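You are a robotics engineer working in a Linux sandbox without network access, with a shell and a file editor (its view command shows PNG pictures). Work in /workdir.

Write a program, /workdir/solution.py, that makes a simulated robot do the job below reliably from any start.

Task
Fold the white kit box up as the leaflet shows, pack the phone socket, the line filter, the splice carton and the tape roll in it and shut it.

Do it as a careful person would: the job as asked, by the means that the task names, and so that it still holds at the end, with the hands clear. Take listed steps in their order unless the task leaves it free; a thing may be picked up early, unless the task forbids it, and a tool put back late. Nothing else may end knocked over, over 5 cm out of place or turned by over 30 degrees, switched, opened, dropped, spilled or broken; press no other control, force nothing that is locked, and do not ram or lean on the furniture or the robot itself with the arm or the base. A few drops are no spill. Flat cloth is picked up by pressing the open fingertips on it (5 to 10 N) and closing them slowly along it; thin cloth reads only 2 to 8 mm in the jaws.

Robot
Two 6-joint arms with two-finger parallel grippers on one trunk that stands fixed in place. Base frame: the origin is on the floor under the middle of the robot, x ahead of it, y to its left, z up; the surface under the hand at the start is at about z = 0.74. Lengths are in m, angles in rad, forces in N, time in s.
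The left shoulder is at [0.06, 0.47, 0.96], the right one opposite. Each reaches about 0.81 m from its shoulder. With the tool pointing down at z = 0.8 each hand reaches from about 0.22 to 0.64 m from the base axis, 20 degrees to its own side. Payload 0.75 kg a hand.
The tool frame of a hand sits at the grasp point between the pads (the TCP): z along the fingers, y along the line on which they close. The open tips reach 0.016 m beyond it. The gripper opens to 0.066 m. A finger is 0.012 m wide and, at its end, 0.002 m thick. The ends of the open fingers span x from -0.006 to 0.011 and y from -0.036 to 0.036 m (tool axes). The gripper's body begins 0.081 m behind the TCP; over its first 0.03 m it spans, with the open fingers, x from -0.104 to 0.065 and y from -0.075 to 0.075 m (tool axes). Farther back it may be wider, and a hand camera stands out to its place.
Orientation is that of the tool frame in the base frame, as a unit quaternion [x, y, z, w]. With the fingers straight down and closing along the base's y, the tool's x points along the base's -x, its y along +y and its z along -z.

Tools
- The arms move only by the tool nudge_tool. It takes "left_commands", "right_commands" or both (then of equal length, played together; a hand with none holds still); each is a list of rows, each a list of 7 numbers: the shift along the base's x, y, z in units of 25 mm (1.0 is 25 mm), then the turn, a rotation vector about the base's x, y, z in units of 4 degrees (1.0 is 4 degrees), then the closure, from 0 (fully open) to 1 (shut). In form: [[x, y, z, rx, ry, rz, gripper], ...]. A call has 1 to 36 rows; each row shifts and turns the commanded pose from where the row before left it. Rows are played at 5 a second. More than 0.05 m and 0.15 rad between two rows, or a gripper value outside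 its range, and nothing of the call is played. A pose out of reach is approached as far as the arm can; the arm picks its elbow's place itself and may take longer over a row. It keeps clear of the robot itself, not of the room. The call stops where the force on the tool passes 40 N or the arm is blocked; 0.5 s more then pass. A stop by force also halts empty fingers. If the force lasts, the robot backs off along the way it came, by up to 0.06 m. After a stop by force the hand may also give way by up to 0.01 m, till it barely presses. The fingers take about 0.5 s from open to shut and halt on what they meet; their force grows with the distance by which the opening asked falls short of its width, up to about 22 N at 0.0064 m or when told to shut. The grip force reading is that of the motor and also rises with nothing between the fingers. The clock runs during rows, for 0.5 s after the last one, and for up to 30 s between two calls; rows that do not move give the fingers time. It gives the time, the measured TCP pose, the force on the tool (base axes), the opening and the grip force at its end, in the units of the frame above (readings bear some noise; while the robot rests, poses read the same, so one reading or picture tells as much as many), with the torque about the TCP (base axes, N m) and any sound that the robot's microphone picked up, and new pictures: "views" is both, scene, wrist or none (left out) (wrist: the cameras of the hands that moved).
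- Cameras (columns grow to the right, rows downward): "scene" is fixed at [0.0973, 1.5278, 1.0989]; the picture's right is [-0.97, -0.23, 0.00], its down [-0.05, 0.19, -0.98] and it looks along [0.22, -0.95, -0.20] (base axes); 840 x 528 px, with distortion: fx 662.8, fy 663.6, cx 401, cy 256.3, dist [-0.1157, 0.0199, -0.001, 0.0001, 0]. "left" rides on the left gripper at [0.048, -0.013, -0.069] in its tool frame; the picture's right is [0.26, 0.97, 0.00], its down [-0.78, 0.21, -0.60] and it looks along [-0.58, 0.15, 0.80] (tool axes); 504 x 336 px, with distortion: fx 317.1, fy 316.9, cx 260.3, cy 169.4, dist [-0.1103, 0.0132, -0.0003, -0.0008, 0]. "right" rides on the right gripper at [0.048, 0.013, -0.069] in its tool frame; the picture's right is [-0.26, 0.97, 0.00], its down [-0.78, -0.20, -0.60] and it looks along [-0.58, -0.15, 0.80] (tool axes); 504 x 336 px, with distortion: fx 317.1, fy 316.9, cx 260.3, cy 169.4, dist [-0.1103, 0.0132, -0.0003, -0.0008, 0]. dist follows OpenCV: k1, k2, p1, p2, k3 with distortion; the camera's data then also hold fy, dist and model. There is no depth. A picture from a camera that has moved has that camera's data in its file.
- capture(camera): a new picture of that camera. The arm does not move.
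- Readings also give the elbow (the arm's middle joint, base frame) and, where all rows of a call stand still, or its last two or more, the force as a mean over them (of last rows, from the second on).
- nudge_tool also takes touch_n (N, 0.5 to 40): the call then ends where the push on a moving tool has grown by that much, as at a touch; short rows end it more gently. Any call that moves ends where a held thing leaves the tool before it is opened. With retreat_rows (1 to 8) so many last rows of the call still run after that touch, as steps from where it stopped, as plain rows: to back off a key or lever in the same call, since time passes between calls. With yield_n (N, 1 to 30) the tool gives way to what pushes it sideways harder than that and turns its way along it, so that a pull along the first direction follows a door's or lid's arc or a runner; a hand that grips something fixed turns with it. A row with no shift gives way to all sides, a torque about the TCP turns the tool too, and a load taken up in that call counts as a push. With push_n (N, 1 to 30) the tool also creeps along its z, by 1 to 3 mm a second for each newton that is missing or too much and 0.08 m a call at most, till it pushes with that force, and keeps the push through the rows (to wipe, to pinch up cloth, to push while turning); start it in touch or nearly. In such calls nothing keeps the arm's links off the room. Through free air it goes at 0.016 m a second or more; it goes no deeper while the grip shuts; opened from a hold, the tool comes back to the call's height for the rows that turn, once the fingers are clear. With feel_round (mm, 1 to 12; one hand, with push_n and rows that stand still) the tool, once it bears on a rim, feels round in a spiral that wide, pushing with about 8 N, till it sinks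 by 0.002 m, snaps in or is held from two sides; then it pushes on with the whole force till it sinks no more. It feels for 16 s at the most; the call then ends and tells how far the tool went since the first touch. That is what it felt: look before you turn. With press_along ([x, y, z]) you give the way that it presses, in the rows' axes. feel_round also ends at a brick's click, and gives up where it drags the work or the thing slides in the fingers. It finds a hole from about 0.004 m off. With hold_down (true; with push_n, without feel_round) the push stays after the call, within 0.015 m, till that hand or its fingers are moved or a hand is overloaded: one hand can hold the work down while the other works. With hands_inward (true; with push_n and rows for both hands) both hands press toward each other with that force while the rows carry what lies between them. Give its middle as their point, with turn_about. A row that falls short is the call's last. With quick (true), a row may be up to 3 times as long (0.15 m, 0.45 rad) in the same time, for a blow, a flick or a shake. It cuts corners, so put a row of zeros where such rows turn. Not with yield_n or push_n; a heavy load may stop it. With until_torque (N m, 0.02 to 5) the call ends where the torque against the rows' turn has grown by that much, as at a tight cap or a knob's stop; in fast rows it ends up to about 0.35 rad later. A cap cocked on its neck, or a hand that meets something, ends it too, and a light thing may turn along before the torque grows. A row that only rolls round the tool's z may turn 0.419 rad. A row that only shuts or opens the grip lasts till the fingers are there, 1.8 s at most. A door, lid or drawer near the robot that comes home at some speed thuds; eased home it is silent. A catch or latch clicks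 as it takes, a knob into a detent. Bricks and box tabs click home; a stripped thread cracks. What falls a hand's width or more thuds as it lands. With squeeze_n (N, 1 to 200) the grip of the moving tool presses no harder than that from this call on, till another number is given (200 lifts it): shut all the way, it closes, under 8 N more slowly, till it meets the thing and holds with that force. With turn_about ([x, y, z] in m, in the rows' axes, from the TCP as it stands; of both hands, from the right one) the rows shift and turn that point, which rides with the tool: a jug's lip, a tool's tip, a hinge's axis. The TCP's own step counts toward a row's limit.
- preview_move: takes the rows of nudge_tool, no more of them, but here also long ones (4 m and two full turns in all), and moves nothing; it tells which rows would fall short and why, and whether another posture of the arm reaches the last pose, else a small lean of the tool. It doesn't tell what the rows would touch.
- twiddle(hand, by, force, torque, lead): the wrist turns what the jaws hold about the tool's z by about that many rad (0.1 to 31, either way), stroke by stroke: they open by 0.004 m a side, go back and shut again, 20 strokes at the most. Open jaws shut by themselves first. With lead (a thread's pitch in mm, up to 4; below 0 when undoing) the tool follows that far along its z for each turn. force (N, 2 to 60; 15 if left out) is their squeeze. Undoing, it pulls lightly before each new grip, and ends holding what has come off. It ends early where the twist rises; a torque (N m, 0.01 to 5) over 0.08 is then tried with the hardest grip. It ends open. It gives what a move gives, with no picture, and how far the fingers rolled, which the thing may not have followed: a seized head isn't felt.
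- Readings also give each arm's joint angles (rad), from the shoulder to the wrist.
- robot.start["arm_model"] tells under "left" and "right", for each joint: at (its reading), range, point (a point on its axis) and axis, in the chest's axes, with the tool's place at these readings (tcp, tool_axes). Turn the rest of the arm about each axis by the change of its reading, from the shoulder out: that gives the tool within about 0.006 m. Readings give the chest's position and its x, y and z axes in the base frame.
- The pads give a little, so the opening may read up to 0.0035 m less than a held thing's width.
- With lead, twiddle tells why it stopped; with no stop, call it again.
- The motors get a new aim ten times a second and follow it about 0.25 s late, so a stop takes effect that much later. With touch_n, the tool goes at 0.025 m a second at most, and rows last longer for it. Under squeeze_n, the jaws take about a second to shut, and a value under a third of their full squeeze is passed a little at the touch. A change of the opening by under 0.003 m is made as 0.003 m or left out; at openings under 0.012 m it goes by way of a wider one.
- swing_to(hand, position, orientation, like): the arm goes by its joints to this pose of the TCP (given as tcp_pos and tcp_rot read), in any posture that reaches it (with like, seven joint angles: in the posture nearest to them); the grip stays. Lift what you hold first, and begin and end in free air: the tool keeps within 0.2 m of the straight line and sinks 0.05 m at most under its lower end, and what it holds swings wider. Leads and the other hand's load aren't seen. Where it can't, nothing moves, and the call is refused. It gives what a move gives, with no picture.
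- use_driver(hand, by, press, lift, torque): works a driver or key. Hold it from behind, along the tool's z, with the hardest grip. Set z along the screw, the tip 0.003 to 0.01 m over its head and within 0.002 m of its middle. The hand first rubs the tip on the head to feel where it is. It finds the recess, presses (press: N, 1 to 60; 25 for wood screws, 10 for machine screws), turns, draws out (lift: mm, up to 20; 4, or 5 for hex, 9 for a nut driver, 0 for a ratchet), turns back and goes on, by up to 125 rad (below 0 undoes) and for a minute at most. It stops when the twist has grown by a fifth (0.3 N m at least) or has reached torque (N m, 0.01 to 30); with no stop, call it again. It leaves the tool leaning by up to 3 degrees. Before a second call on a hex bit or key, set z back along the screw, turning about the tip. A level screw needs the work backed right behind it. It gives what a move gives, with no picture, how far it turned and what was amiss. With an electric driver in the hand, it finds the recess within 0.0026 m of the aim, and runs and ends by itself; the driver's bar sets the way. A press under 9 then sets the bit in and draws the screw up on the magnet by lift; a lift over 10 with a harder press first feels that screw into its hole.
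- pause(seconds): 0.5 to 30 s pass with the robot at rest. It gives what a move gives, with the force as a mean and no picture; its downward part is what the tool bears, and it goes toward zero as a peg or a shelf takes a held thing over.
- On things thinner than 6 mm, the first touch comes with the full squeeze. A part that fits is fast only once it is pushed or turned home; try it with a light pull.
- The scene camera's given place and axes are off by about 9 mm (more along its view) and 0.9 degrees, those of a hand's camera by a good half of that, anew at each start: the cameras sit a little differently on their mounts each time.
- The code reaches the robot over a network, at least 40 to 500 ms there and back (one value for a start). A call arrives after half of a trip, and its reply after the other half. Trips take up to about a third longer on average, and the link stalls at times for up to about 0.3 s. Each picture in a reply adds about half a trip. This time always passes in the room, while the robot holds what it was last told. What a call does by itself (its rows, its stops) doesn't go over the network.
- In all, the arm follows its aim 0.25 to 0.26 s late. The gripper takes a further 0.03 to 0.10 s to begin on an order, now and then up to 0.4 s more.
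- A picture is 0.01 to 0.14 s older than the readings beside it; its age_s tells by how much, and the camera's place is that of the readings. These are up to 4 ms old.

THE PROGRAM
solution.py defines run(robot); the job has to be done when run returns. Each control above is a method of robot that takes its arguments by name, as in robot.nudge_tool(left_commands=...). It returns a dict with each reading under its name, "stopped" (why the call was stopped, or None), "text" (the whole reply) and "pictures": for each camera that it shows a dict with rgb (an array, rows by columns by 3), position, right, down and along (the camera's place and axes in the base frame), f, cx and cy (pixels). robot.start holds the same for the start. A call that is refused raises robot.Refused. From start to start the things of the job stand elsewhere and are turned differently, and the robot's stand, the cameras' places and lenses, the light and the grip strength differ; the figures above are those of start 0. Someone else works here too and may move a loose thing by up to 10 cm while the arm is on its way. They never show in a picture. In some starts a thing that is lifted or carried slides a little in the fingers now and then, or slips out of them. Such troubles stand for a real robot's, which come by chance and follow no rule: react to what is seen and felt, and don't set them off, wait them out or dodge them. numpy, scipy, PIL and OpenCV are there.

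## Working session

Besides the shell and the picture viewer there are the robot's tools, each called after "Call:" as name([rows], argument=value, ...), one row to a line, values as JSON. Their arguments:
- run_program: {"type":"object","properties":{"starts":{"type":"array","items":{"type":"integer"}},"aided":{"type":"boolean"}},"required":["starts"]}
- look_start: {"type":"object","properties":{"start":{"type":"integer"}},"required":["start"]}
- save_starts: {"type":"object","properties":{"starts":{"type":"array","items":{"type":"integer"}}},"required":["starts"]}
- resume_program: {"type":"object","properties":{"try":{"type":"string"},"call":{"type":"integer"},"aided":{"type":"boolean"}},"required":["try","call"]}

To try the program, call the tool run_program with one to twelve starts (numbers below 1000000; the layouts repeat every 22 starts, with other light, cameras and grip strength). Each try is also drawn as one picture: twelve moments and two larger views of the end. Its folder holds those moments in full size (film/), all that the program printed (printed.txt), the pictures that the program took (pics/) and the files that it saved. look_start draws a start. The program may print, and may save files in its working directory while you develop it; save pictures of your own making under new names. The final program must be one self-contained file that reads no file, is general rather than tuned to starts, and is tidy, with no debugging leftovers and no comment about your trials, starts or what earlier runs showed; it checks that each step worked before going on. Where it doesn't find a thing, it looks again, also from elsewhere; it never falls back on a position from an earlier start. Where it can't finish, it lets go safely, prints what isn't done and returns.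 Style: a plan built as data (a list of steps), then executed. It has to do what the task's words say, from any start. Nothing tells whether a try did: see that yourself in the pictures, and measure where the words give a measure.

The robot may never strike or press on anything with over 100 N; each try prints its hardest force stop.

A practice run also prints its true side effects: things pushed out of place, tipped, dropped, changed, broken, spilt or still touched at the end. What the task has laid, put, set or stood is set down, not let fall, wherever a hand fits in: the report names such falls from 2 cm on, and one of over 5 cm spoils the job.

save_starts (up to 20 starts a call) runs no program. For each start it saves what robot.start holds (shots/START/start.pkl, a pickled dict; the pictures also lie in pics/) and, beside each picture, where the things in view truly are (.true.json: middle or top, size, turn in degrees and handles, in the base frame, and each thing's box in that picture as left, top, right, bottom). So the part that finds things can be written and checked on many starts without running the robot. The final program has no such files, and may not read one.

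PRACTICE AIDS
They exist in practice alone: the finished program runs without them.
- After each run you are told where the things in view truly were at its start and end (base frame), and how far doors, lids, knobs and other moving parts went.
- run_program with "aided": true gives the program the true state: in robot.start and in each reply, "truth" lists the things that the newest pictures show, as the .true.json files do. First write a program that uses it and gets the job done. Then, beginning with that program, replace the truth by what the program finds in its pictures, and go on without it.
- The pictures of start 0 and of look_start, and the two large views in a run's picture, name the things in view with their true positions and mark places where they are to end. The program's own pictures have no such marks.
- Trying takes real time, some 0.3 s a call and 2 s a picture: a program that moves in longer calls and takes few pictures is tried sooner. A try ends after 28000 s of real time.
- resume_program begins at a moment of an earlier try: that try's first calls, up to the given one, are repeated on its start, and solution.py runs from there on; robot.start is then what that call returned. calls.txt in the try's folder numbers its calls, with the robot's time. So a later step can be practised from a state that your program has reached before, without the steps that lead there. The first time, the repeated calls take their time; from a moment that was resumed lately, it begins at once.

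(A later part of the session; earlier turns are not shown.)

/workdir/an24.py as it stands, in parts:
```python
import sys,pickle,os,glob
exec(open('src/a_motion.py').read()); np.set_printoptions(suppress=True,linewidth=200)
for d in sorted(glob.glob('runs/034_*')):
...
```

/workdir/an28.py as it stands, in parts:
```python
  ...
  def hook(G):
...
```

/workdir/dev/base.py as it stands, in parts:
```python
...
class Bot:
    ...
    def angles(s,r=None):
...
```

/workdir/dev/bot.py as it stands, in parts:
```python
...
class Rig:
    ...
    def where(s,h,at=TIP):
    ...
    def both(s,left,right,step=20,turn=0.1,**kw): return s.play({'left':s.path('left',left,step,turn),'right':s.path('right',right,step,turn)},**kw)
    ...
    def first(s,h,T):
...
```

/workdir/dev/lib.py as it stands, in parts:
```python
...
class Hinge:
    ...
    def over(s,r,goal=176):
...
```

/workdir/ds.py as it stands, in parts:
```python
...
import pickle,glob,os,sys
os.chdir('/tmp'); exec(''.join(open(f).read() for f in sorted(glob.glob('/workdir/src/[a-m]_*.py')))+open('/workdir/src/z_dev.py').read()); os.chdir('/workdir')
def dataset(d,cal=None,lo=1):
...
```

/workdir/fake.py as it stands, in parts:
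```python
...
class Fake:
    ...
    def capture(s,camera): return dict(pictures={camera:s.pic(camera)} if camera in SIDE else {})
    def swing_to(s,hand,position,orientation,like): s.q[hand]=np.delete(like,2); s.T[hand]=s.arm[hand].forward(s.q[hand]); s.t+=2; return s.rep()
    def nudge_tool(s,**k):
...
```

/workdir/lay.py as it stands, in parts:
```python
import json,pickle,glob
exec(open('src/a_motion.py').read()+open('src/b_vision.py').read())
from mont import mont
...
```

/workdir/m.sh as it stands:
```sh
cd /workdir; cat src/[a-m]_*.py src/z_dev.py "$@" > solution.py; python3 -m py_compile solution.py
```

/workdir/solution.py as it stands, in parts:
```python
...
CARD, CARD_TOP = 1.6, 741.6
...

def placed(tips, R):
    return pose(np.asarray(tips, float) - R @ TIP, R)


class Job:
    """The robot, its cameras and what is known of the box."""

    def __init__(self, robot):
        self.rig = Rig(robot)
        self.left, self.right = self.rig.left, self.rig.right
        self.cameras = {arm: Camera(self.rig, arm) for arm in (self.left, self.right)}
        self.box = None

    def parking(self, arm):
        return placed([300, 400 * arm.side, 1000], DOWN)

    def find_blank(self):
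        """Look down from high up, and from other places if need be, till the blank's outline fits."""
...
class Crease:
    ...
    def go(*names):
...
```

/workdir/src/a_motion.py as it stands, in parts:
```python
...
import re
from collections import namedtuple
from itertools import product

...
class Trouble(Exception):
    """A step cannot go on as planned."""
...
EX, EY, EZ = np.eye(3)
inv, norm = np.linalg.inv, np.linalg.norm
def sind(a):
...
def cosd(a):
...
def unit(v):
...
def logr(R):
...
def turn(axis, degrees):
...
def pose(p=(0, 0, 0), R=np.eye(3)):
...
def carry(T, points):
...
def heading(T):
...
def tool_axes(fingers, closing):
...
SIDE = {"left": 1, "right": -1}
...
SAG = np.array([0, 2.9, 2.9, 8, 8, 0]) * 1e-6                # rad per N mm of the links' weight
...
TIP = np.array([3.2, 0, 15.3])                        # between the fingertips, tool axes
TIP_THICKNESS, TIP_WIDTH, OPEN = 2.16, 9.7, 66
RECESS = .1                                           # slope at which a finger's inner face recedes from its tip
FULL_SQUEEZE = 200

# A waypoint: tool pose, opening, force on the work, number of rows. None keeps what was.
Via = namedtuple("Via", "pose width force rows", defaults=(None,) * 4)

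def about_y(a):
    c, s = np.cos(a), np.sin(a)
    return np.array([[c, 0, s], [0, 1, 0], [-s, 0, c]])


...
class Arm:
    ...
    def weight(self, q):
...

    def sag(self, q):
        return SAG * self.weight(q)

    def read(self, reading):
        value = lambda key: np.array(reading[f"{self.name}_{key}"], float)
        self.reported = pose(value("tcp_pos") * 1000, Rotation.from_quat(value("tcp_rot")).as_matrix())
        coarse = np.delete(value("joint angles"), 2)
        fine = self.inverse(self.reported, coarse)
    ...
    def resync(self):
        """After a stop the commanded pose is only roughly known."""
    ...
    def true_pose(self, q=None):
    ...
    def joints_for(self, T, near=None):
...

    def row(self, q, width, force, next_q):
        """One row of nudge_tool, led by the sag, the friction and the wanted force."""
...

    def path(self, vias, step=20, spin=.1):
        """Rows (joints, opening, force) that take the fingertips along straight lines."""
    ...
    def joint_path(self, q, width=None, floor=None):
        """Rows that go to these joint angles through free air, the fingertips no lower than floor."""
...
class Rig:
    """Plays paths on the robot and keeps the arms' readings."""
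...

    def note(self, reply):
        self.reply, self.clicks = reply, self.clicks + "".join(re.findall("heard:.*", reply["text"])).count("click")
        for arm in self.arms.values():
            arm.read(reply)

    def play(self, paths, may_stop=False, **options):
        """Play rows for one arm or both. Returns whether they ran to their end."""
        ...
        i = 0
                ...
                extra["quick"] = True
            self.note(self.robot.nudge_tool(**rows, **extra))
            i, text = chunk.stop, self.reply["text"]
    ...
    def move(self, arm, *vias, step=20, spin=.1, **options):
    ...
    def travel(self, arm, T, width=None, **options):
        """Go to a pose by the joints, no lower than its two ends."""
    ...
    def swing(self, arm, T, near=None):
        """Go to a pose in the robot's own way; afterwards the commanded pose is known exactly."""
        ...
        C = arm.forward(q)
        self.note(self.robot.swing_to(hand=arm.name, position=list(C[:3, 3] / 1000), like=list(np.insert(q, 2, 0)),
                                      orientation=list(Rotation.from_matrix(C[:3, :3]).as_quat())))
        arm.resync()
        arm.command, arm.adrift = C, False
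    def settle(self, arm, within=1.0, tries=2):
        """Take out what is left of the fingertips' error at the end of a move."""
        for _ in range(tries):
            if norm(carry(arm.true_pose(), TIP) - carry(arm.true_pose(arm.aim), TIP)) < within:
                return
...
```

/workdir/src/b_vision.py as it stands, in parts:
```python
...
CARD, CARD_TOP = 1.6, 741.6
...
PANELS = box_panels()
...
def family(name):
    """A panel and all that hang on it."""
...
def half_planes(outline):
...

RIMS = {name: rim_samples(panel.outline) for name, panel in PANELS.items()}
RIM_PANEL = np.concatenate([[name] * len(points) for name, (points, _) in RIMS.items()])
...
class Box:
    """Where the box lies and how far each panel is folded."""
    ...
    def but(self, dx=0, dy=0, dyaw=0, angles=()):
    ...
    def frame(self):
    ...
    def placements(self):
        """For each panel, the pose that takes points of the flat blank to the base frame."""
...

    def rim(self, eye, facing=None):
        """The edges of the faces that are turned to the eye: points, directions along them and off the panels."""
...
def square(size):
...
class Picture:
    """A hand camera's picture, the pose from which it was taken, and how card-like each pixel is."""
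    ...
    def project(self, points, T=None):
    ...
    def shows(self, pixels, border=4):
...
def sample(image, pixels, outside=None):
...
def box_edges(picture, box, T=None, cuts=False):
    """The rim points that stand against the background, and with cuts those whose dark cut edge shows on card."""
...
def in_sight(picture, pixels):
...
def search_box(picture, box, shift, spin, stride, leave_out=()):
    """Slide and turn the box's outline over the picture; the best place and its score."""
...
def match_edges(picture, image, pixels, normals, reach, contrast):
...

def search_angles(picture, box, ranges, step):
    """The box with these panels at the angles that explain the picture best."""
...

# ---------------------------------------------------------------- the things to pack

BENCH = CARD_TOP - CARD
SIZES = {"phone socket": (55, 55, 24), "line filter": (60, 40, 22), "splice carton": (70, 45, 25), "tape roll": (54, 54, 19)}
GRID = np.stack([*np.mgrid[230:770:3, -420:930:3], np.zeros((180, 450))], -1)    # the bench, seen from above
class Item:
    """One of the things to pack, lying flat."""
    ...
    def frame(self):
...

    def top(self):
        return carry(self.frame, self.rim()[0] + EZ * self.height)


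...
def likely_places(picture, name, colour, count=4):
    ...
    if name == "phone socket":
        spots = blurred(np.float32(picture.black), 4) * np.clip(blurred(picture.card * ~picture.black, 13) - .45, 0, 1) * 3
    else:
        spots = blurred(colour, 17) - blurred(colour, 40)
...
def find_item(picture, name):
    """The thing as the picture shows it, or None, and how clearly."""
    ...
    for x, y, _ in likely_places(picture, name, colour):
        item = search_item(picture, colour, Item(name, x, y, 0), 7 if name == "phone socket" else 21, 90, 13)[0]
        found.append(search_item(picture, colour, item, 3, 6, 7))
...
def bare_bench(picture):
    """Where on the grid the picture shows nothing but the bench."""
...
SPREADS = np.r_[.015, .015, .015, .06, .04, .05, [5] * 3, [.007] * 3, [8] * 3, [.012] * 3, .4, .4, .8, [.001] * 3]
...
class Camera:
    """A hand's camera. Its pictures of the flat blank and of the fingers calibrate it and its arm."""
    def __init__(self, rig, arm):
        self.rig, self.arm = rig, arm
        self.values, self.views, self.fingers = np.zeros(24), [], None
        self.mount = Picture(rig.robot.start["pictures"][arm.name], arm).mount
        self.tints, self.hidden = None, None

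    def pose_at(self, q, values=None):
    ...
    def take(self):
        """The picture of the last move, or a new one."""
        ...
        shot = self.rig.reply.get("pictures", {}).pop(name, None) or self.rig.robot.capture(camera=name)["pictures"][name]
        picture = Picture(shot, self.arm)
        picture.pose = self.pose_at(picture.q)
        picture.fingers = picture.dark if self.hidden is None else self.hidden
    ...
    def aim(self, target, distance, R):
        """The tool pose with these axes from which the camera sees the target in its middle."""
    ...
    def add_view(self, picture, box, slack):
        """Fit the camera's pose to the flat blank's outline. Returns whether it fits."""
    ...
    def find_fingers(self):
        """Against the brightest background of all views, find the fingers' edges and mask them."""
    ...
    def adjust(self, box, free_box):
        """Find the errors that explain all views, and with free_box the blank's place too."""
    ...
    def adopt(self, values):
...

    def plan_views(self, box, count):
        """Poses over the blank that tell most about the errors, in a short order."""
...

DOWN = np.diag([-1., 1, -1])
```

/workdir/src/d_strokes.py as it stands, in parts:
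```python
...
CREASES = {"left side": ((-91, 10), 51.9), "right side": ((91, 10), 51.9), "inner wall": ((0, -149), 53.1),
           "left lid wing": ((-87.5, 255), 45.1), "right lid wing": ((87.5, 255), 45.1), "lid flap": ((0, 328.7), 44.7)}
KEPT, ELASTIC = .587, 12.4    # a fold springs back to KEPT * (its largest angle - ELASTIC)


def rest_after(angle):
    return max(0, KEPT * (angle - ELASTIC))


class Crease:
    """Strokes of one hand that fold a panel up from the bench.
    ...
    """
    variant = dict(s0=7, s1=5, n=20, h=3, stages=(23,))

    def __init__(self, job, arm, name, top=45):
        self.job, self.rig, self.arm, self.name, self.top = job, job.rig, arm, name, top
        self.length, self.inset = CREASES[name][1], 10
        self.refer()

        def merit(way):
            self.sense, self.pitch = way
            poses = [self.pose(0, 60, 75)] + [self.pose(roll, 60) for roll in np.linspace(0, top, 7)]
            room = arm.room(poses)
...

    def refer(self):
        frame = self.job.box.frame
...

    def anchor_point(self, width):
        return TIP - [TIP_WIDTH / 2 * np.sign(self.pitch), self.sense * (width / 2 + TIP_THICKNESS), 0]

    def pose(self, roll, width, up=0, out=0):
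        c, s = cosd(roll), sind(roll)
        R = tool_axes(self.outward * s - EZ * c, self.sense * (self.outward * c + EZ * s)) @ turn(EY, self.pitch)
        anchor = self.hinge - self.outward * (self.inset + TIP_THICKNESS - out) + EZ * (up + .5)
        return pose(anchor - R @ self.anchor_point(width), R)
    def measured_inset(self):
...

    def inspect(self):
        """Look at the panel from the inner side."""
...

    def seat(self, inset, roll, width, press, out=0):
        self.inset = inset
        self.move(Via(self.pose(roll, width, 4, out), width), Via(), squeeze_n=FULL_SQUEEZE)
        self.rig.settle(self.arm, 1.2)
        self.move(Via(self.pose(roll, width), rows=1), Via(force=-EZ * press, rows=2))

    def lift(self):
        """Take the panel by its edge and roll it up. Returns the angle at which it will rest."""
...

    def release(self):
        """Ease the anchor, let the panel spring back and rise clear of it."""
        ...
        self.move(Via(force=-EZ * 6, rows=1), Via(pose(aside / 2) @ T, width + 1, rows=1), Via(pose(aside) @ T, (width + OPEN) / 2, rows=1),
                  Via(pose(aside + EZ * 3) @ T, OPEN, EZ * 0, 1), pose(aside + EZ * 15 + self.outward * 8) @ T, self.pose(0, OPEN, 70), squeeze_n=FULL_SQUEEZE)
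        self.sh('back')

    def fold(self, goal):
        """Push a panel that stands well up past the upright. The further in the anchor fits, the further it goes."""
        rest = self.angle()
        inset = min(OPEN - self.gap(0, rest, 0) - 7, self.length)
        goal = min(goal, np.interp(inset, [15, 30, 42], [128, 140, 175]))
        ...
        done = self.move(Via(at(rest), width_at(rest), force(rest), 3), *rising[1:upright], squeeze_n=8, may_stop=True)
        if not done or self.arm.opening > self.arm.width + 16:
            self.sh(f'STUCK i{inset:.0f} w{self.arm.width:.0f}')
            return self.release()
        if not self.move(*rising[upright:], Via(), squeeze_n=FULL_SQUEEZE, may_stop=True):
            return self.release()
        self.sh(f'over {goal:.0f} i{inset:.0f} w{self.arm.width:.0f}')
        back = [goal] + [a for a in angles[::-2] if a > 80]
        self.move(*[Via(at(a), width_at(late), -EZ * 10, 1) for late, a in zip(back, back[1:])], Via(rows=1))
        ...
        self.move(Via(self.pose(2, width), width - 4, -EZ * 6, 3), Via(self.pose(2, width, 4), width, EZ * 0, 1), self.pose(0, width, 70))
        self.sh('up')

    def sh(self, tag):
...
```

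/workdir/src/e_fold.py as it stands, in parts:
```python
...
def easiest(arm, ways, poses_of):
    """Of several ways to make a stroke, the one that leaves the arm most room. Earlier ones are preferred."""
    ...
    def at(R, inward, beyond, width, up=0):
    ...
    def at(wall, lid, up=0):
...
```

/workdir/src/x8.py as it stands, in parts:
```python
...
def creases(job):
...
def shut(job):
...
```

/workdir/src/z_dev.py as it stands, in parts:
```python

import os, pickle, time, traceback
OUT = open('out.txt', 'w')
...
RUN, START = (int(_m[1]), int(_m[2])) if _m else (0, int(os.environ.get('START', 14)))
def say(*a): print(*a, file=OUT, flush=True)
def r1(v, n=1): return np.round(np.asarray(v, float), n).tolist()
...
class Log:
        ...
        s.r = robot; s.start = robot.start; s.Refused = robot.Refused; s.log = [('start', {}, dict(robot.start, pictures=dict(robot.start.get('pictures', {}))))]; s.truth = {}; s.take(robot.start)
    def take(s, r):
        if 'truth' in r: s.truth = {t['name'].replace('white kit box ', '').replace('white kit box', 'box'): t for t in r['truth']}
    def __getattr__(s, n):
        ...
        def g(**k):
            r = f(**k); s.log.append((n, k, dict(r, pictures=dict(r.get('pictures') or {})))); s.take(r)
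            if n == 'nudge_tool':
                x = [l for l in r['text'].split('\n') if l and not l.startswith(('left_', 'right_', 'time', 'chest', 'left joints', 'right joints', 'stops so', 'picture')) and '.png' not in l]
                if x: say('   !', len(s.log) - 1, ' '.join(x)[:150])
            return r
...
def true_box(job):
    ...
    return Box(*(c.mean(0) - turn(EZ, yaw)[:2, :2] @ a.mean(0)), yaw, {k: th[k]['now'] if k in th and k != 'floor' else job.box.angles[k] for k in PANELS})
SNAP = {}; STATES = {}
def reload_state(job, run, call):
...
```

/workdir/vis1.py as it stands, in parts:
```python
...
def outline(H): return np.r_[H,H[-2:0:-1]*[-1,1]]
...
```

```bash
cd /workdir && mkdir -p old && cp -r src old/src_ctx5 && python3 - <<'E'
import re
p='src/a_motion.py'; s=open(p).read()
s=s.replace('''    def note(self, reply):
        self.reply, self.clicks = reply, self.clicks + "".join(re.findall("heard:.*", reply["text"])).count("click")
        for arm in self.arms.values():
            arm.read(reply)
''','''    def call(self, control, **arguments):
        try:
            self.note(getattr(self.robot, control)(**arguments))
        except self.robot.Refused as refusal:
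            for arm in self.arms.values():
                arm.resync()
            raise Trouble(f"a move was refused: {refusal}") from refusal

    def note(self, reply):
        self.reply, self.clicks = reply, self.clicks + "".join(re.findall("heard:.*", reply["text"])).count("click")
        for arm in self.arms.values():
            arm.read(reply)
''')
s=s.replace('self.note(self.robot.nudge_tool(**rows, **extra))','self.call("nudge_tool", **rows, **extra)')
s=s.replace('''        self.note(self.robot.swing_to(hand=arm.name, position=list(C[:3, 3] / 1000), like=list(np.insert(q, 2, 0)),
                                      orientation=list(Rotation.from_matrix(C[:3, :3]).as_quat())))
''','''        self.call("swing_to", hand=arm.name, position=list(C[:3, 3] / 1000), like=list(np.insert(q, 2, 0)),
                  orientation=list(Rotation.from_matrix(C[:3, :3]).as_quat()))
''')
s=s.replace('''def about_y(a):''','''def placed(tips, R):
    """The tool pose with these axes that has the fingertips at this point."""
    return pose(np.asarray(tips, float) - R @ TIP, R)


def leaning(closing, roll=0, pitch=0):
    """Axes of a tool that points down and closes along this direction, rolled about x and then pitched about y."""
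    closing = unit(closing)
    return tool_axes(closing * sind(roll) - EZ * cosd(roll), closing * cosd(roll) + EZ * sind(roll)) @ turn(EY, pitch)


def flipped(R):
    """The same grasp with the fingers changed over."""
    return R * [-1, -1, 1]


def about_y(a):''')
s=s.replace('FULL_SQUEEZE = 200\n','FULL_SQUEEZE = 200\nDOWN = np.diag([-1., 1, -1])\n')
s=s.replace('''    def sag(self, q):
        return SAG * self.weight(q)
''','''    def sag(self, q):
        return SAG * self.weight(q)

    def miss(self):
        """How far the fingertips are from where they are meant to be."""
        return carry(self.true_pose(), TIP) - carry(self.true_pose(self.aim), TIP)
''')
s=s.replace('if norm(carry(arm.true_pose(), TIP) - carry(arm.true_pose(arm.aim), TIP)) < within:','if norm(arm.miss()) < within:')
s=s.replace('''    def row(self, q, width, force, next_q):''','''    def easiest(self, ways, poses_of):
        """Of several ways to make a stroke, the one that leaves most room. Earlier ones are preferred."""
        def merit(numbered):
            poses = poses_of(numbered[1])
            room = self.room(poses)
            spin = abs(self.joints_for(poses[0])[5]) if room > 0 else 0
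            return min(room, .28) - .004 * numbered[0] - .01 * spin
        return max(enumerate(ways), key=merit)[1]

    def row(self, q, width, force, next_q):''')
open(p,'w').write(s)

p='src/b_vision.py'; s=open(p).read()
s=s.replace('\n\nDOWN = np.diag([-1., 1, -1])\n','\n').rstrip()+'\n'
# faces
s=s.replace('''RIMS = {name: rim_samples''','''def face_samples(outline, spacing=3):
    """Points all over a convex outline."""
    (normals, limits), low, high = half_planes(outline), outline.min(0), outline.max(0)
    xs, ys = (np.linspace(a, b, int((b - a) / spacing) + 2) for a, b in zip(low, high))
    points = np.array([(x, y, 0) for x in xs for y in ys])
    return points[(points[:, :2] @ normals - limits < .5).all(1)]


FACES = {name: face_samples(panel.outline) for name, panel in PANELS.items()}
RIMS = {name: rim_samples''')
s=s.replace('''    def rim(self, eye, facing=None):''','''    def points(self):
        return np.concatenate([carry(T, FACES[name]) for name, T in self.placements().items()])

    def toward(self, other, share):
        """The box this share of the way to another place, turning about the middle of the blank."""
        start, end = (carry(box.frame, EY * 85) for box in (self, other))
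        yaw = self.yaw + (other.yaw - self.yaw) * share
        return Box(*(start + (end - start) * share - turn(EZ, yaw) @ EY * 85)[:2], yaw, self.angles)

    def rim(self, eye, facing=None):''')
a=s.index('def search_angles'); b=s.index('# ---------------------------------------------------------------- the things to pack')
s=s[:a]+'''def search_angles(picture, box, ranges):
    """The box with these panels at the angles that explain the picture best."""
    lines, step = cv2.dilate(picture.thin_lines, square(3)), 3 * len(ranges)

    def score(candidate):
        e = box_edges(picture, candidate, cuts=True)
        fall = sample(picture.card, e.pixels - 3 * e.normals) - sample(picture.card, e.pixels + 3 * e.normals)
        surprise = sum(abs(candidate.angles[name] - box.angles[name]) for name in ranges)
        return (np.where(e.outline, fall, sample(lines, e.pixels + e.normals)) - .4) @ in_sight(picture, e.pixels) - .01 * surprise
    grid = product(*[np.arange(low, high + 1, step) for low, high in ranges.values()])
    return max((box.but(angles=zip(ranges, angles)) for angles in grid), key=score)


def fit_box(picture, box, loose):
    """Refine the box's place and angles on its edges. Returns the box, if it fits, and the panels that stay in doubt."""
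    guess, eye = box, picture.pose[:3, 3]
    for reach in (7, 3.5, 2):
        edges, facing = box_edges(picture, box, cuts=True), box.placements()
        found, good = match_edges(picture, picture.blue, edges.pixels, edges.normals, reach, .07 * picture.level)
        if good.sum() < 30:
            return None, loose
        index, found, normals = edges.index[good], found[good], edges.normals[good]
        names = [n for n in PANELS if n in loose or guess.angles[n] and np.isin(RIM_PANEL[index], family(n)).sum() > 5]
        weights = 1 / np.r_[20, 20, 7, [15 if n in loose else 1.5 for n in names]]
        varied = lambda x: guess.but(*x[:3], {n: guess.angles[n] + d for n, d in zip(names, x[3:])})
        errors = lambda x: ((picture.project(varied(x).rim(eye, facing)[0][index]) - found) * normals).sum(1)
        x = np.r_[box.x - guess.x, box.y - guess.y, box.yaw - guess.yaw, [box.angles[n] - guess.angles[n] for n in names]]
        e, J = errors(x), np.array([errors(x + d) - errors(x - d) for d in np.eye(len(x)) / 2]).T
        fit = least_squares(lambda d: np.r_[e + J @ d, (x + d) * weights], 0 * x, lambda d: np.r_[J, np.diag(weights)],
                            loss="cauchy", f_scale=reach / 4)
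        box = varied(x + fit.x)
    close = np.abs(fit.fun[:len(e)]) < 1
    spreads = np.sqrt(np.diag(inv(J[close].T @ J[close] + np.diag(weights ** 2))))
    picture.share = close.sum() / in_sight(picture, edges.pixels).sum()
    if picture.share < .55 or (spreads[:3] * [1, 1, 3]).max() > 2:
        return None, loose
    return box, {name: loose[name] for name, spread in zip(names, spreads[3:]) if name in loose and spread > 3}


def locate_box(picture, box, loose, slack):
    """Fit the box within this slack of where it was. loose gives the range of angles of the panels that may have moved."""
    unsure = [member for name in loose for member in family(name)]
    if slack > 30:
        box, slack = search_box(picture, box, slack, slack / 3.5, 10, unsure)[0], 15
    box = search_box(picture, box, slack, slack / 4.5, 3, unsure)[0]
    chains = [("front wall", "wall top"), ("back wall", "lid")]
    for group in chains + [(name,) for name in PANELS if name not in sum(chains, ())]:
        ranges = {name: loose[name] for name in group if name in loose}
        box = search_angles(picture, box, ranges) if ranges else box
    return fit_box(picture, box, loose)


def doubt(picture, T, box, loose):
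    """How uncertain the box's place and these panels' angles would be in a picture like this from another pose."""
    edges = box_edges(picture, box, T, cuts=True)
    seen = picture.shows(edges.pixels, 15) & (sample(picture.fingers, edges.pixels) == 0)
    index, facing = edges.index[seen], box.placements()
    variations = [box.but(1), box.but(0, 1), box.but(0, 0, .35)] + [box.but(angles={n: box.angles[n] + 2}) for n in loose]
    J = np.array([((picture.project(b.rim(T[:3, 3], facing)[0][index], T) - edges.pixels[seen]) * edges.normals[seen]).sum(1)
                  for b in variations]).T
    fixed = edges.outline[seen] & ~np.isin(RIM_PANEL[index], [member for name in loose for member in family(name)])
    return sum(np.sqrt(np.diag(inv(K.T @ K + np.eye(K.shape[1]) / 9))).sum() for K in (J, J[fixed, :3]))


'''+s[b:]
s=s.replace('''    def top(self):
        return carry(self.frame, self.rim()[0] + EZ * self.height)
''','''    def points(self):
        """Points all over its top."""
        rim = self.rim()[0]
        return carry(self.frame, np.concatenate([rim * scale for scale in np.linspace(.1, 1, 8)]) + EZ * self.height)
''')
s=s.replace('''        spots = blurred(np.float32(picture.black), 4) * np.clip(blurred(picture.card * ~picture.black, 13) - .45, 0, 1) * 3
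''','''        white = picture.card * (picture.blue > .6 * picture.level)
        spots = (1 - blurred(np.float32(picture.blue > .72 * cv2.dilate(picture.blue, square(25))), 4)) * (blurred(white, 13) - .45) * 3 * seen
''')
s=s.replace('7 if name == "phone socket" else 21, 90, 13)[0]','*((8, 45, 9) if name == "phone socket" else (33, 90, 17)))[0]')
a=s.index('    def plan_views')
s=s[:a]+'''    def viewpoints(self, frame, extent, distances, floor, count):
        """Joint angles from which the camera looks down at points within this extent of a frame's origin."""
        arm, options = self.arm, []
        for _ in range(8000):
            tilt, nod, spin, *offset = self.rng.uniform(-1, 1, 6)
            R = turn(EX, 40 * tilt) @ turn(EY, 35 * nod) @ turn(EZ, 140 * spin) @ DOWN
            if (R @ self.mount[:3, 2])[2] > -.72:
                continue
            T = self.aim(carry(frame, np.multiply(offset, [*extent, 0])), self.rng.uniform(*distances), R)
            x, _, z = T[:3, 3]
            if 270 < x < 490 and 270 < x - 130 * R[0, 2] < 490 and z > floor and arm.room([T]) > .25:
                q = arm.joints_for(T)
                options += [q] * int(abs(q[3]) < 1.3 and abs(q[5]) < 2.6)
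            if len(options) == count:
                break
        return options

    def plan_views(self, box, count):
        """Poses over the blank that tell most about the errors, in a short order."""
        options, gains = self.viewpoints(box.frame @ pose(EY * 60), (50, 210), (230, 400), BENCH + 100, 120), []
        for q in options:
            C = inv(self.pose_at(q))
            moved = [C @ self.pose_at(q, self.values + d) for d in np.diag(SPREADS) * .01]
            J = np.array([np.r_[D[:3, 3] / .5, logr(D[:3, :3]) / .0015] for D in moved]).T * 100
            gains.append(J.T @ J)
        known, chosen = np.eye(24), []
        while len(chosen) < min(count, len(options)):
            k = max(set(range(len(options))) - set(chosen), key=lambda k: np.linalg.slogdet(known + gains[k])[1])
            known = known + gains[k]
            chosen.append(k)
        return sorted((options[k] for k in chosen), key=lambda q: q[5] * np.sign(-self.arm.q[5] + 1e-9))
'''
s=s.replace('''        self.rig, self.arm = rig, arm
        self.values, self.views, self.fingers = np.zeros(24), [], None
        self.mount = Picture(rig.robot.start["pictures"][arm.name], arm).mount
        self.tints, self.hidden = None, None
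''','''        self.rig, self.arm, self.rng = rig, arm, np.random.default_rng(1)
        self.last = Picture(rig.robot.start["pictures"][arm.name], arm)
        self.mount = self.last.mount
        self.forget()

    def forget(self):
        self.views, self.fingers, self.tints, self.hidden = [], None, None, None
        self.adopt(np.zeros(24))
''')
s=s.replace('''        picture = Picture(shot, self.arm)
        picture.pose = self.pose_at''','''        picture = self.last = Picture(shot, self.arm)
        picture.pose = self.pose_at''')
open(p,'w').write(s)
E
cat > src/c_setup.py <<'E'


# ---------------------------------------------------------------- keeping track

# Where to look for the things, in this order (base frame).
LOOKOUTS = [(420, -90), (540, -130), (420, -240), (540, 30), (380, 40), (600, 220), (420, 300), (560, -300), (420, 660), (600, 450)]
CLEARLY = .55    # the score from which a thing counts as seen


def cells(points):
    """The indices of the grid's cells under these points."""
    index = np.round((np.asarray(points)[..., :2] - GRID[0, 0, :2]) / 3).astype(int)
    return tuple(np.clip(index, 0, np.array(GRID.shape[:2]) - 1).T)


def heights_of(points):
    """How high these points stand over the bench in and beside each cell of the grid."""
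    heights = np.zeros(GRID.shape[:2], np.float32)
    np.maximum.at(heights, cells(points), points[:, 2] - BENCH)
    return cv2.dilate(heights, square(3))


def distance_from(mask):
    return 3 * cv2.distanceTransform(np.uint8(~mask), cv2.DIST_L2, 5)


class Job:
    """The robot, its cameras, and what is known of the box, the things and the bench."""

    def __init__(self, robot):
        self.rig = Rig(robot)
        self.left, self.right = self.rig.left, self.rig.right
        self.cameras = {arm: Camera(self.rig, arm) for arm in (self.left, self.right)}
        self.box, self.stirred, self.unsure = None, False, {}
        self.items, self.lost, self.bare = {}, {}, np.zeros(GRID.shape[:2], bool)
        self.attempt = 0

    def other(self, arm):
        return self.right if arm is self.left else self.left

    def calibrated(self):
        return [arm for arm, camera in self.cameras.items() if camera.hidden is not None]

    def heights(self, without=None):
        return heights_of(np.concatenate([self.box.points()] + [item.points() for name, item in self.items.items() if name != without]))

    def park(self, arm):
        T = placed([300, 400 * arm.side, 1000], DOWN)
        if arm.adrift or norm((arm.true_pose(arm.aim) - T)[:3, 3]) > 40:
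            self.rig.travel(arm, T, squeeze_n=FULL_SQUEEZE)

    def withdraw(self):
        """Ease off, let go, and take both hands up and away."""
        self.stirred = True
        for arm in (self.right, self.left):
            T = arm.true_pose()
            if arm.adrift:
                arm.width = arm.opening
            if carry(T, TIP)[2] < BENCH + 170:
                back = T @ pose(-EZ * 70)
                for via in (Via(T, min(arm.opening + 12 * (arm.squeeze > 3), OPEN), EZ * 0, 3), back, pose(EZ * 60) @ back):
                    with suppress(Trouble):
                        self.rig.move(arm, via, may_stop=True, squeeze_n=FULL_SQUEEZE)
        for arm in (self.right, self.left):
            with suppress(Trouble):
                self.park(arm)

    def touch(self, *panels, between=(-4, 104)):
        """Note that the box and these panels are about to move."""
        self.stirred = True
        self.unsure.update(dict.fromkeys(panels, between))

    def assume(self, angles):
        self.box = self.box.but(angles=angles)

    def picture_from(self, arm, T):
        self.park(self.other(arm))
        self.rig.travel(arm, T, OPEN, views="wrist", squeeze_n=FULL_SQUEEZE)
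        picture = self.cameras[arm].take()
        self.bare |= bare_bench(picture)
        return picture

    def view(self, arm, point, extent, distance, cost, tried=()):
        """A picture of the surroundings of a point, from the pose that costs least with the way to it."""
        camera, floor = self.cameras[arm], max(self.box.points()[:, 2].max(), BENCH + 60) + 60
        options = camera.viewpoints(pose(point), (extent, extent), (distance - 40, distance + 40), floor, 50)
        if not options:
            raise Trouble(f"the {arm.name} camera has no view of {np.round(point)}")
        way = lambda q, start: np.abs((q - start) * [1, 1, 1, .7, .7, .6]).max()
        q = min(options, key=lambda q: cost(camera.pose_at(q)) + .25 * way(q, arm.aim) + sum(way(q, other) < .45 for other in tried))
        return self.picture_from(arm, arm.true_pose(q))

    def look(self):
        """Find the box and the panels that were touched since the last look; from farther off if it has gone."""
        camera, tried, found = self.cameras[self.left], [], 0
        for distance, slack in [(290, 20), (290, 20), (330, 40), (420, 130), (290, 20), (330, 40), (420, 130), (290, 20)]:
            if not self.stirred:
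                return
            placed_panels = self.box.placements()
            middles = [carry(placed_panels[name], FACES[name].mean(0)) for name in self.unsure if slack < 100]
            point = np.mean(middles * 3 + [self.box.frame[:3, 3]], 0)
            picture = self.view(self.left, point, 70, distance, lambda T: doubt(camera.last, T, self.box, self.unsure), tried)
            tried.append(picture.q)
            box, unsure = locate_box(picture, self.box, self.unsure, slack)
            if box:
                self.box, found = box, found + 1
                if slack < 100:
                    self.unsure = unsure if found < 3 else {}
                    self.stirred = bool(self.unsure)
        if self.stirred:
            raise Trouble("the box is not to be made out")

    def angle(self, *panels):
        """How far these panels are folded in all, after a new look if one is due."""
        self.look()
        return sum(self.box.angles[name] for name in panels)

    def note_item(self, picture, name):
        item, score = find_item(picture, name)
        if score > CLEARLY:
            self.items[name] = item
            self.lost.pop(name, None)
            self.bare |= distance_from(heights_of(item.points()) > 0) < 10
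        return score > CLEARLY

    def survey(self, x, y):
        """Look down at this part of the bench with the nearer camera and note the things there."""
        point = np.array([x, y, BENCH])
        arm = min(self.calibrated(), key=lambda arm: norm(arm.shoulder - point))
        picture = self.view(arm, point, 20, 330, lambda T: 3 * T[2, 2])
        for name in SIZES:
            self.note_item(picture, name)

    def lose(self, name, point):
        """Note that a thing is no longer known to be anywhere, but may be near this point."""
        self.items.pop(name, None)
        self.lost[name] = point[:2]

    def find(self, name):
        """The thing where it was last seen or put; if that isn't known, look for it all over the bench."""
        near = [self.lost[name] + offset for offset in ([0, 0], [50, -50], [-40, 50])] if name in self.lost else []
        for x, y in near + LOOKOUTS + [(self.box.x, self.box.y)]:
            if name not in self.items:
                with suppress(Trouble):
                    self.survey(x, y)
        if name not in self.items:
            raise Trouble(f"the {name} is not to be seen")
        return self.items[name]


def find_blank(job):
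    """Look down from high up, and from other places if need be, till the blank's outline fits."""
    camera = job.cameras[job.left]
    for x, y, distance in [(420, 230, 470), (420, 120, 430), (420, 350, 430), (470, 230, 400)]:
        T = camera.aim([x, y, CARD_TOP], distance, turn(EY, 12) @ turn(EZ, -15) @ DOWN)
        job.rig.travel(job.left, T, OPEN, views="wrist")
        picture = camera.take()
        guesses = [search_box(picture, Box(x, y - 60, yaw), 204, 20, 12) for yaw in (-40, 0, 40, 80)]
        box = max(guesses, key=lambda guess: guess[1])[0]
        if camera.add_view(picture, box, 24):
            return camera.adjust(box, True)
    raise Trouble("the blank is not to be seen")


def calibrate(job, hand, views):
    """Calibrate an arm and its camera on the blank. The left one finds the blank and so sets the frame for both."""
    rig, arm = job.rig, job.rig.arms[hand]
    camera, sets_frame = job.cameras[arm], arm is job.left
    camera.forget()
    if sets_frame:
        rig.swing(arm, arm.true_pose(), arm.q)
    else:
        job.look()
    job.park(job.other(arm))
    box = find_blank(job) if sets_frame else job.box
    for q in camera.plan_views(box, views):
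        rig.play({arm: arm.joint_path(q, OPEN, BENCH + 100)}, views="wrist")
        if camera.add_view(camera.take(), box, 60 if len(camera.views) < 4 else 18):
            box = camera.adjust(box, sets_frame)
    if len(camera.views) < views * .6:
        raise Trouble(f"the {hand} camera saw the blank too seldom")
    camera.find_fingers()
    job.box = box = camera.adjust(box, sets_frame)
    job.bare |= heights_of(box.points()) > 0
    job.touch()
    job.look()
    return norm((job.box.frame - box.frame)[:3, 3]) < 5
E
sed -i 's/^from collections import namedtuple/from collections import namedtuple\nfrom contextlib import suppress/' src/a_motion.py
```

```text
(no output)
```

```bash
cd /workdir && python3 - <<'E'
p='src/c_setup.py'; s=open(p).read()
s=s.replace('''    if sets_frame:
        rig.swing(arm, arm.true_pose(), arm.q)
    else:
        job.look()
''','''    if not sets_frame:
        job.look()
''')
s=s.replace('''rig.play({arm: arm.joint_path(q, OPEN, BENCH + 100)}, views="wrist")''','''rig.travel(arm, arm.true_pose(q), OPEN, views="wrist")''')
open(p,'w').write(s)

p='src/d_strokes.py'; s=open(p).read()
s=s.replace('''    """
    variant = dict(s0=7, s1=5, n=20, h=3, stages=(23,))

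    def __init__(self, job, arm, name, top=45):
        self.job, self.rig, self.arm, self.name, self.top = job, job.rig, arm, name, top
        self.length, self.inset = CREASES[name][1], 10
        self.refer()
''','''    """

    def __init__(self, job, arm, name, rest):
        self.rig, self.arm, self.rest = job.rig, arm, rest
        self.length, self.inset, self.top = CREASES[name][1], 10, 36 if name == "inner wall" else 45
        self.hinge, self.outward = carry(job.box.frame, [*CREASES[name][0], 0]), job.box.frame[:3, :3] @ PANELS[name].outward
''')
s=s.replace('for roll in np.linspace(0, top, 7)]','for roll in np.linspace(0, self.top, 7)]')
a=s.index('    def refer(self)'); b=s.index('    def anchor_point')
s=s[:a]+s[b:]
a=s.index('    def inspect(self)'); b=s.index('    def seat(')
s=s[:a]+s[b:]
s=s.replace('''    def seat(self, inset, roll, width, press, out=0):
        self.inset = inset
        self.move(Via(self.pose(roll, width, 4, out), width), Via(), squeeze_n=FULL_SQUEEZE)
''','''    def seat(self, inset, roll, width, press):
        self.inset = inset
        self.rig.travel(self.arm, self.pose(0, OPEN, 75), OPEN, squeeze_n=FULL_SQUEEZE)
        self.move(Via(self.pose(roll, width, 4), width), Via())
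''')
s=s.replace('def pose(self, roll, width, up=0, out=0):','def pose(self, roll, width, up=0):').replace('(self.inset + TIP_THICKNESS - out)','(self.inset + TIP_THICKNESS)')
a=s.index('    def lift(self)'); b=s.index('    def release')
s=s[:a]+'''    def lift(self, manner):
        """Take the panel by its edge and roll it up. Returns the angle at which it should rest."""
        rest, L = self.rest, self.length
        flat, reach = rest < 4, L * cosd(rest)
        seated = min(OPEN - reach - 3.2, 22)
        width, plant = seated + reach + 3, np.interp(rest, [0, 4, 10], [-1.4, -1, .3])
        force = lambda roll: -EZ * np.interp(roll, [15, 40], [manner.press, self.press]) - self.outward * manner.draw
        self.seat(seated, plant, width, manner.press)
        self.move(Via(self.pose(plant, width - 3), width - 10, force(0), 2), Via(rows=4), squeeze_n=5)
        inset = np.clip(self.arm.opening - reach, 1, seated + 4)
        self.inset = np.clip(self.measured_inset(), seated - 3, seated + 1)
        angle_at = lambda roll: roll + np.degrees(np.arcsin(np.clip(sind(rest) + inset * sind(roll) / L, 0, 1)))
        rolls = np.r_[0, 1, 2.5, 4.5, 7, 10, 13, 16:self.top - 1:3.5, self.top] if flat else np.r_[2, 5:self.top - 1:4, self.top]
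        slack = 0
        width_at = lambda roll: self.gap(inset, angle_at(roll), roll) + slack
        for stage in np.split(rolls, [np.searchsorted(rolls, 23.1)] if flat and manner.halts else []):
            done = self.move(*[Via(self.pose(roll, width_at(roll)), width_at(roll) - 8, force(roll), 1) for roll in stage],
                             squeeze_n=manner.squeeze + (stage[-1] < 25), may_stop=True)
            slack += self.arm.opening - width_at(stage[-1])
            if not done or self.arm.squeeze < 1.5:
                break
        self.release()
        return rest_after(angle_at(self.top))

'''+s[b:]
s=s.replace('''                  Via(pose(aside + EZ * 3) @ T, OPEN, EZ * 0, 1), pose(aside + EZ * 15 + self.outward * 8) @ T, self.pose(0, OPEN, 70), squeeze_n=FULL_SQUEEZE)
        self.sh('back')
''','''                  Via(pose(aside + EZ * 3) @ T, OPEN, EZ * 0, 1), pose(aside + EZ * 15 + self.outward * 8) @ T,
                  self.pose(0, OPEN, 70), squeeze_n=FULL_SQUEEZE)
''')
s=s.replace('''        """Push a panel that stands well up past the upright. The further in the anchor fits, the further it goes."""
        rest = self.angle()
''','''        """Push a panel that stands well up past the upright, the further the further in the anchor fits. Returns as lift does."""
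        rest = self.rest
''')
s=s.replace('''        if not done or self.arm.opening > self.arm.width + 16:
            self.sh(f'STUCK i{inset:.0f} w{self.arm.width:.0f}')
            return self.release()
        if not self.move(*rising[upright:], Via(), squeeze_n=FULL_SQUEEZE, may_stop=True):
            return self.release()
        self.sh(f'over {goal:.0f} i{inset:.0f} w{self.arm.width:.0f}')
''','''        stuck = not done or self.arm.opening > self.arm.width + 16
        if stuck or not self.move(*rising[upright:], Via(), squeeze_n=FULL_SQUEEZE, may_stop=True):
            self.release()
            return rest
''')
a=s.index("        self.sh('up')")
s=s[:a]+'''        return rest_after(goal)


def slide_box(job, goal):
    """Pinch the standing left side and slide the box to its goal."""
    rig, arm, box, grip = job.rig, job.left, job.box, [-94, 0, 18]
    frames = [box.toward(goal, share).frame for share in np.linspace(0, 1, 7)]
    hands = [f(leaning(EX, 0, pitch)) for pitch in (0, 12, -12, 24, -24, 36, -36) for f in (np.array, flipped)]
    hold = placed(grip, arm.easiest(hands, lambda R: [frame @ placed(grip, R) for frame in frames[::3]]))
    rig.travel(arm, pose(EZ * 70) @ box.frame @ hold, 60, squeeze_n=FULL_SQUEEZE)
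    job.touch()
    rig.move(arm, box.frame @ hold, Via())
    rig.move(arm, Via(width=0, rows=4), Via(rows=2))
    job.box = box.toward(goal, 1)
    rig.move(arm, *[pose(EZ * 2) @ frame @ hold for frame in frames], goal.frame @ hold, Via(), step=12, spin=.05)
    rig.settle(arm)
    rig.move(arm, Via(width=56, rows=4), pose(EZ * 70) @ goal.frame @ hold)


def bring_to(job, place, within=(10, 10, 3)):
    job.look()
    if (np.abs([job.box.x - place.x, job.box.y - place.y, job.box.yaw - place.yaw]) < within).all():
        return True
    slide_box(job, place)


def crease(job, name, enough, over, in_place=False):
    """Work a panel with the left hand till it rests at this angle. A fold goes no further than over."""
    panels = ["wall top"] if name == "inner wall" else [name]
    rest = job.angle(*panels)
    if rest >= enough:
        return True
    if in_place or bring_to(job, CREASING_PLACE, (22, 22, 5)):
        stroke = Crease(job, job.left, name, max(rest, 0))
        job.touch(*panels)
        if rest >= 37 and name.endswith("side"):
            job.touch(*family(name)[1:], between=(-40, 8))
        job.assume({panels[0]: stroke.lift(MANNERS[job.attempt % 2]) if rest < 37 else stroke.fold(over)})
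'''
s=s.replace('''KEPT, ELASTIC = .587, 12.4    # a fold springs back to KEPT * (its largest angle - ELASTIC)
''','''KEPT, ELASTIC = .587, 12.4    # a fold springs back to KEPT * (its largest angle - ELASTIC)
# The places in front of the robot where the arms reach all that they have to.
CREASING_PLACE, FOLDING_PLACE = Box(385, 165, 0), Box(385, 135, 0)

# Ways to hold on to a panel's edge: squeeze, the anchor's press and inward draw, and whether to halt half way.
Manner = namedtuple("Manner", "squeeze press draw halts")
MANNERS = [Manner(6, 20, 2, True), Manner(5, 21, 0, False)]
''')
open(p,'w').write(s)
E
cat > src/e_fold.py <<'E'


# ---------------------------------------------------------------- folding

def pitched(arm, lean):
    """Box axes of a tool that closes across the box and leans toward its arm's own side, its camera below."""
    return leaning(arm.side * EX, 0, -lean)


def corner(point, R, side):
    """The pose that puts the fingertips' lower (1) or upper (-1) corners at this point."""
    return placed(np.asarray(point, float) - R[:, 0] * side * TIP_WIDTH / 2, R)


@contextmanager
def holding(job, arm, point, lean, force, width=40):
    """Hold the box down with both fingertips while the other hand works; then take both hands off."""
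    rig, T = job.rig, job.box.frame @ corner(point, pitched(arm, lean), 1)
    above = pose(EZ * (100 - point[2])) @ T
    job.park(job.other(arm))
    rig.travel(arm, above, width, squeeze_n=FULL_SQUEEZE)
    job.touch()
    rig.move(arm, pose(EZ * 4) @ T, Via())
    rig.settle(arm)
    rig.move(arm, Via(T, rows=1), Via(force=-EZ * force, rows=3))
    yield job.other(arm)
    job.park(job.other(arm))
    rig.move(arm, Via(force=EZ * 0, rows=2), above)


def holding_floor(job, x=0):
    return holding(job, job.left, [x, 55, .5], 35, 16)


def holding_front_wall(job):
    return holding(job, job.right, [0, -90.5, 52], 45, 12, 56)


def fold_ear(job, arm, side, end):
    """One finger sweeps the ear round. A back ear is then pressed against its side wall, so that it stays in."""
    rig, frame, ear = job.rig, job.box.frame, f"{side} {end} ear"
    s, e, height = -SIDE[side], (1 if end == "back" else -1), 30
    slant = height / np.tan(np.radians(job.box.angles[f"{side} side"]))

    def at(R, inward, beyond, width, up=0):
        tips = [s * (91 + slant - inward + width / 2), e * (92.1 + beyond), height + up]
        return Via(frame @ placed(tips, R), width)
    splay = 30 * np.tan(np.radians(max(0, -job.box.angles[ear])))
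    sweep = [(-24 - splay, 26, 8), (8, 32, 40), (26, 22, 52), (36, 2, 52), (36, -16, 52), (30, -28, 46)]
    ways = [(22, 8), (32, 8), (40, 8), (42, 12), (48, 16)]
    hand = lambda lean, roll: leaning(arm.side * EX, roll * s * arm.side, -lean)
    lean, roll = arm.easiest(ways, lambda way: [at(hand(*way), *point).pose for point in sweep])
    R, gap = hand(lean, roll), 7 + .35 * roll
    rig.travel(arm, at(R, *sweep[0], 60).pose, 8, squeeze_n=FULL_SQUEEZE)
    job.touch(ear, between=(-40, 104))
    rig.move(arm, at(R, *sweep[0]), Via())
    rig.move(arm, *[at(R, *point) for point in sweep[1:]], step=9)
    if end == "back":
        rig.move(arm, at(R, slant + gap - 2, -28, gap)._replace(rows=6), Via(rows=2), at(R, *sweep[-1])._replace(rows=4))
    rig.move(arm, at(R, 36, -10, 52), at(R, 36, 22, 52), at(R, 36, 22, 52, 60), step=14)
    job.assume({ear: 90 if end == "back" else 70})


def front_ear_in(job, side):
    """The left hand holds the floor so near the side wall that one finger keeps the wall from tipping inward."""
    if job.angle(f"{side} front ear") > 55:
        return True
    wall_top = 91 + 52 * cosd(min(job.angle(f"{side} side") + 1, 86))
    with holding_floor(job, (46 - wall_top) * SIDE[side]) as arm:
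        fold_ear(job, arm, side, "front")


def back_ears_in(job):
    sides = [side for side in ("right", "left") if job.angle(f"{side} back ear") < 80]
    if not sides:
        return True
    with holding_front_wall(job) as arm:
        for side in sides:
            fold_ear(job, arm, side, "back")


def across_front(job, arm, x, path):
    """Waypoints in front of the box from (roll, opening, y, z of the outer fingertip), with the hand turned as suits the arm."""
    def vias(way):
        result = []
        for roll, width, y, z in path:
            R = leaning(EY, roll, way[0] * np.interp(roll, [10, 42], [1, 0]))
            tips = np.array([x, y, z]) + R[:, 1] * width / 2
            result.append(Via(job.box.frame @ placed(tips, flipped(R) if way[1] else R), width))
        return result
    ways = [(pitch, flip) for pitch in (0, -12, -20, -28) for flip in (False, True)]
    return vias(arm.easiest(ways, lambda way: [via.pose for via in vias(way)]))


def scoop(job, arm, path):
    """Slide a finger under the inner wall's raised edge, then follow this path there and back."""
    rig = job.rig
    above, before, *stroke = across_front(job, arm, 0, [(36, 34, -213, 70), (36, 34, -213, 4.4), (36, 34, -213, 2.4),
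                                                        (36, 34, -192, 2.4), (36, 34, -183, 11), *path, (36, 60, -215, 50)])
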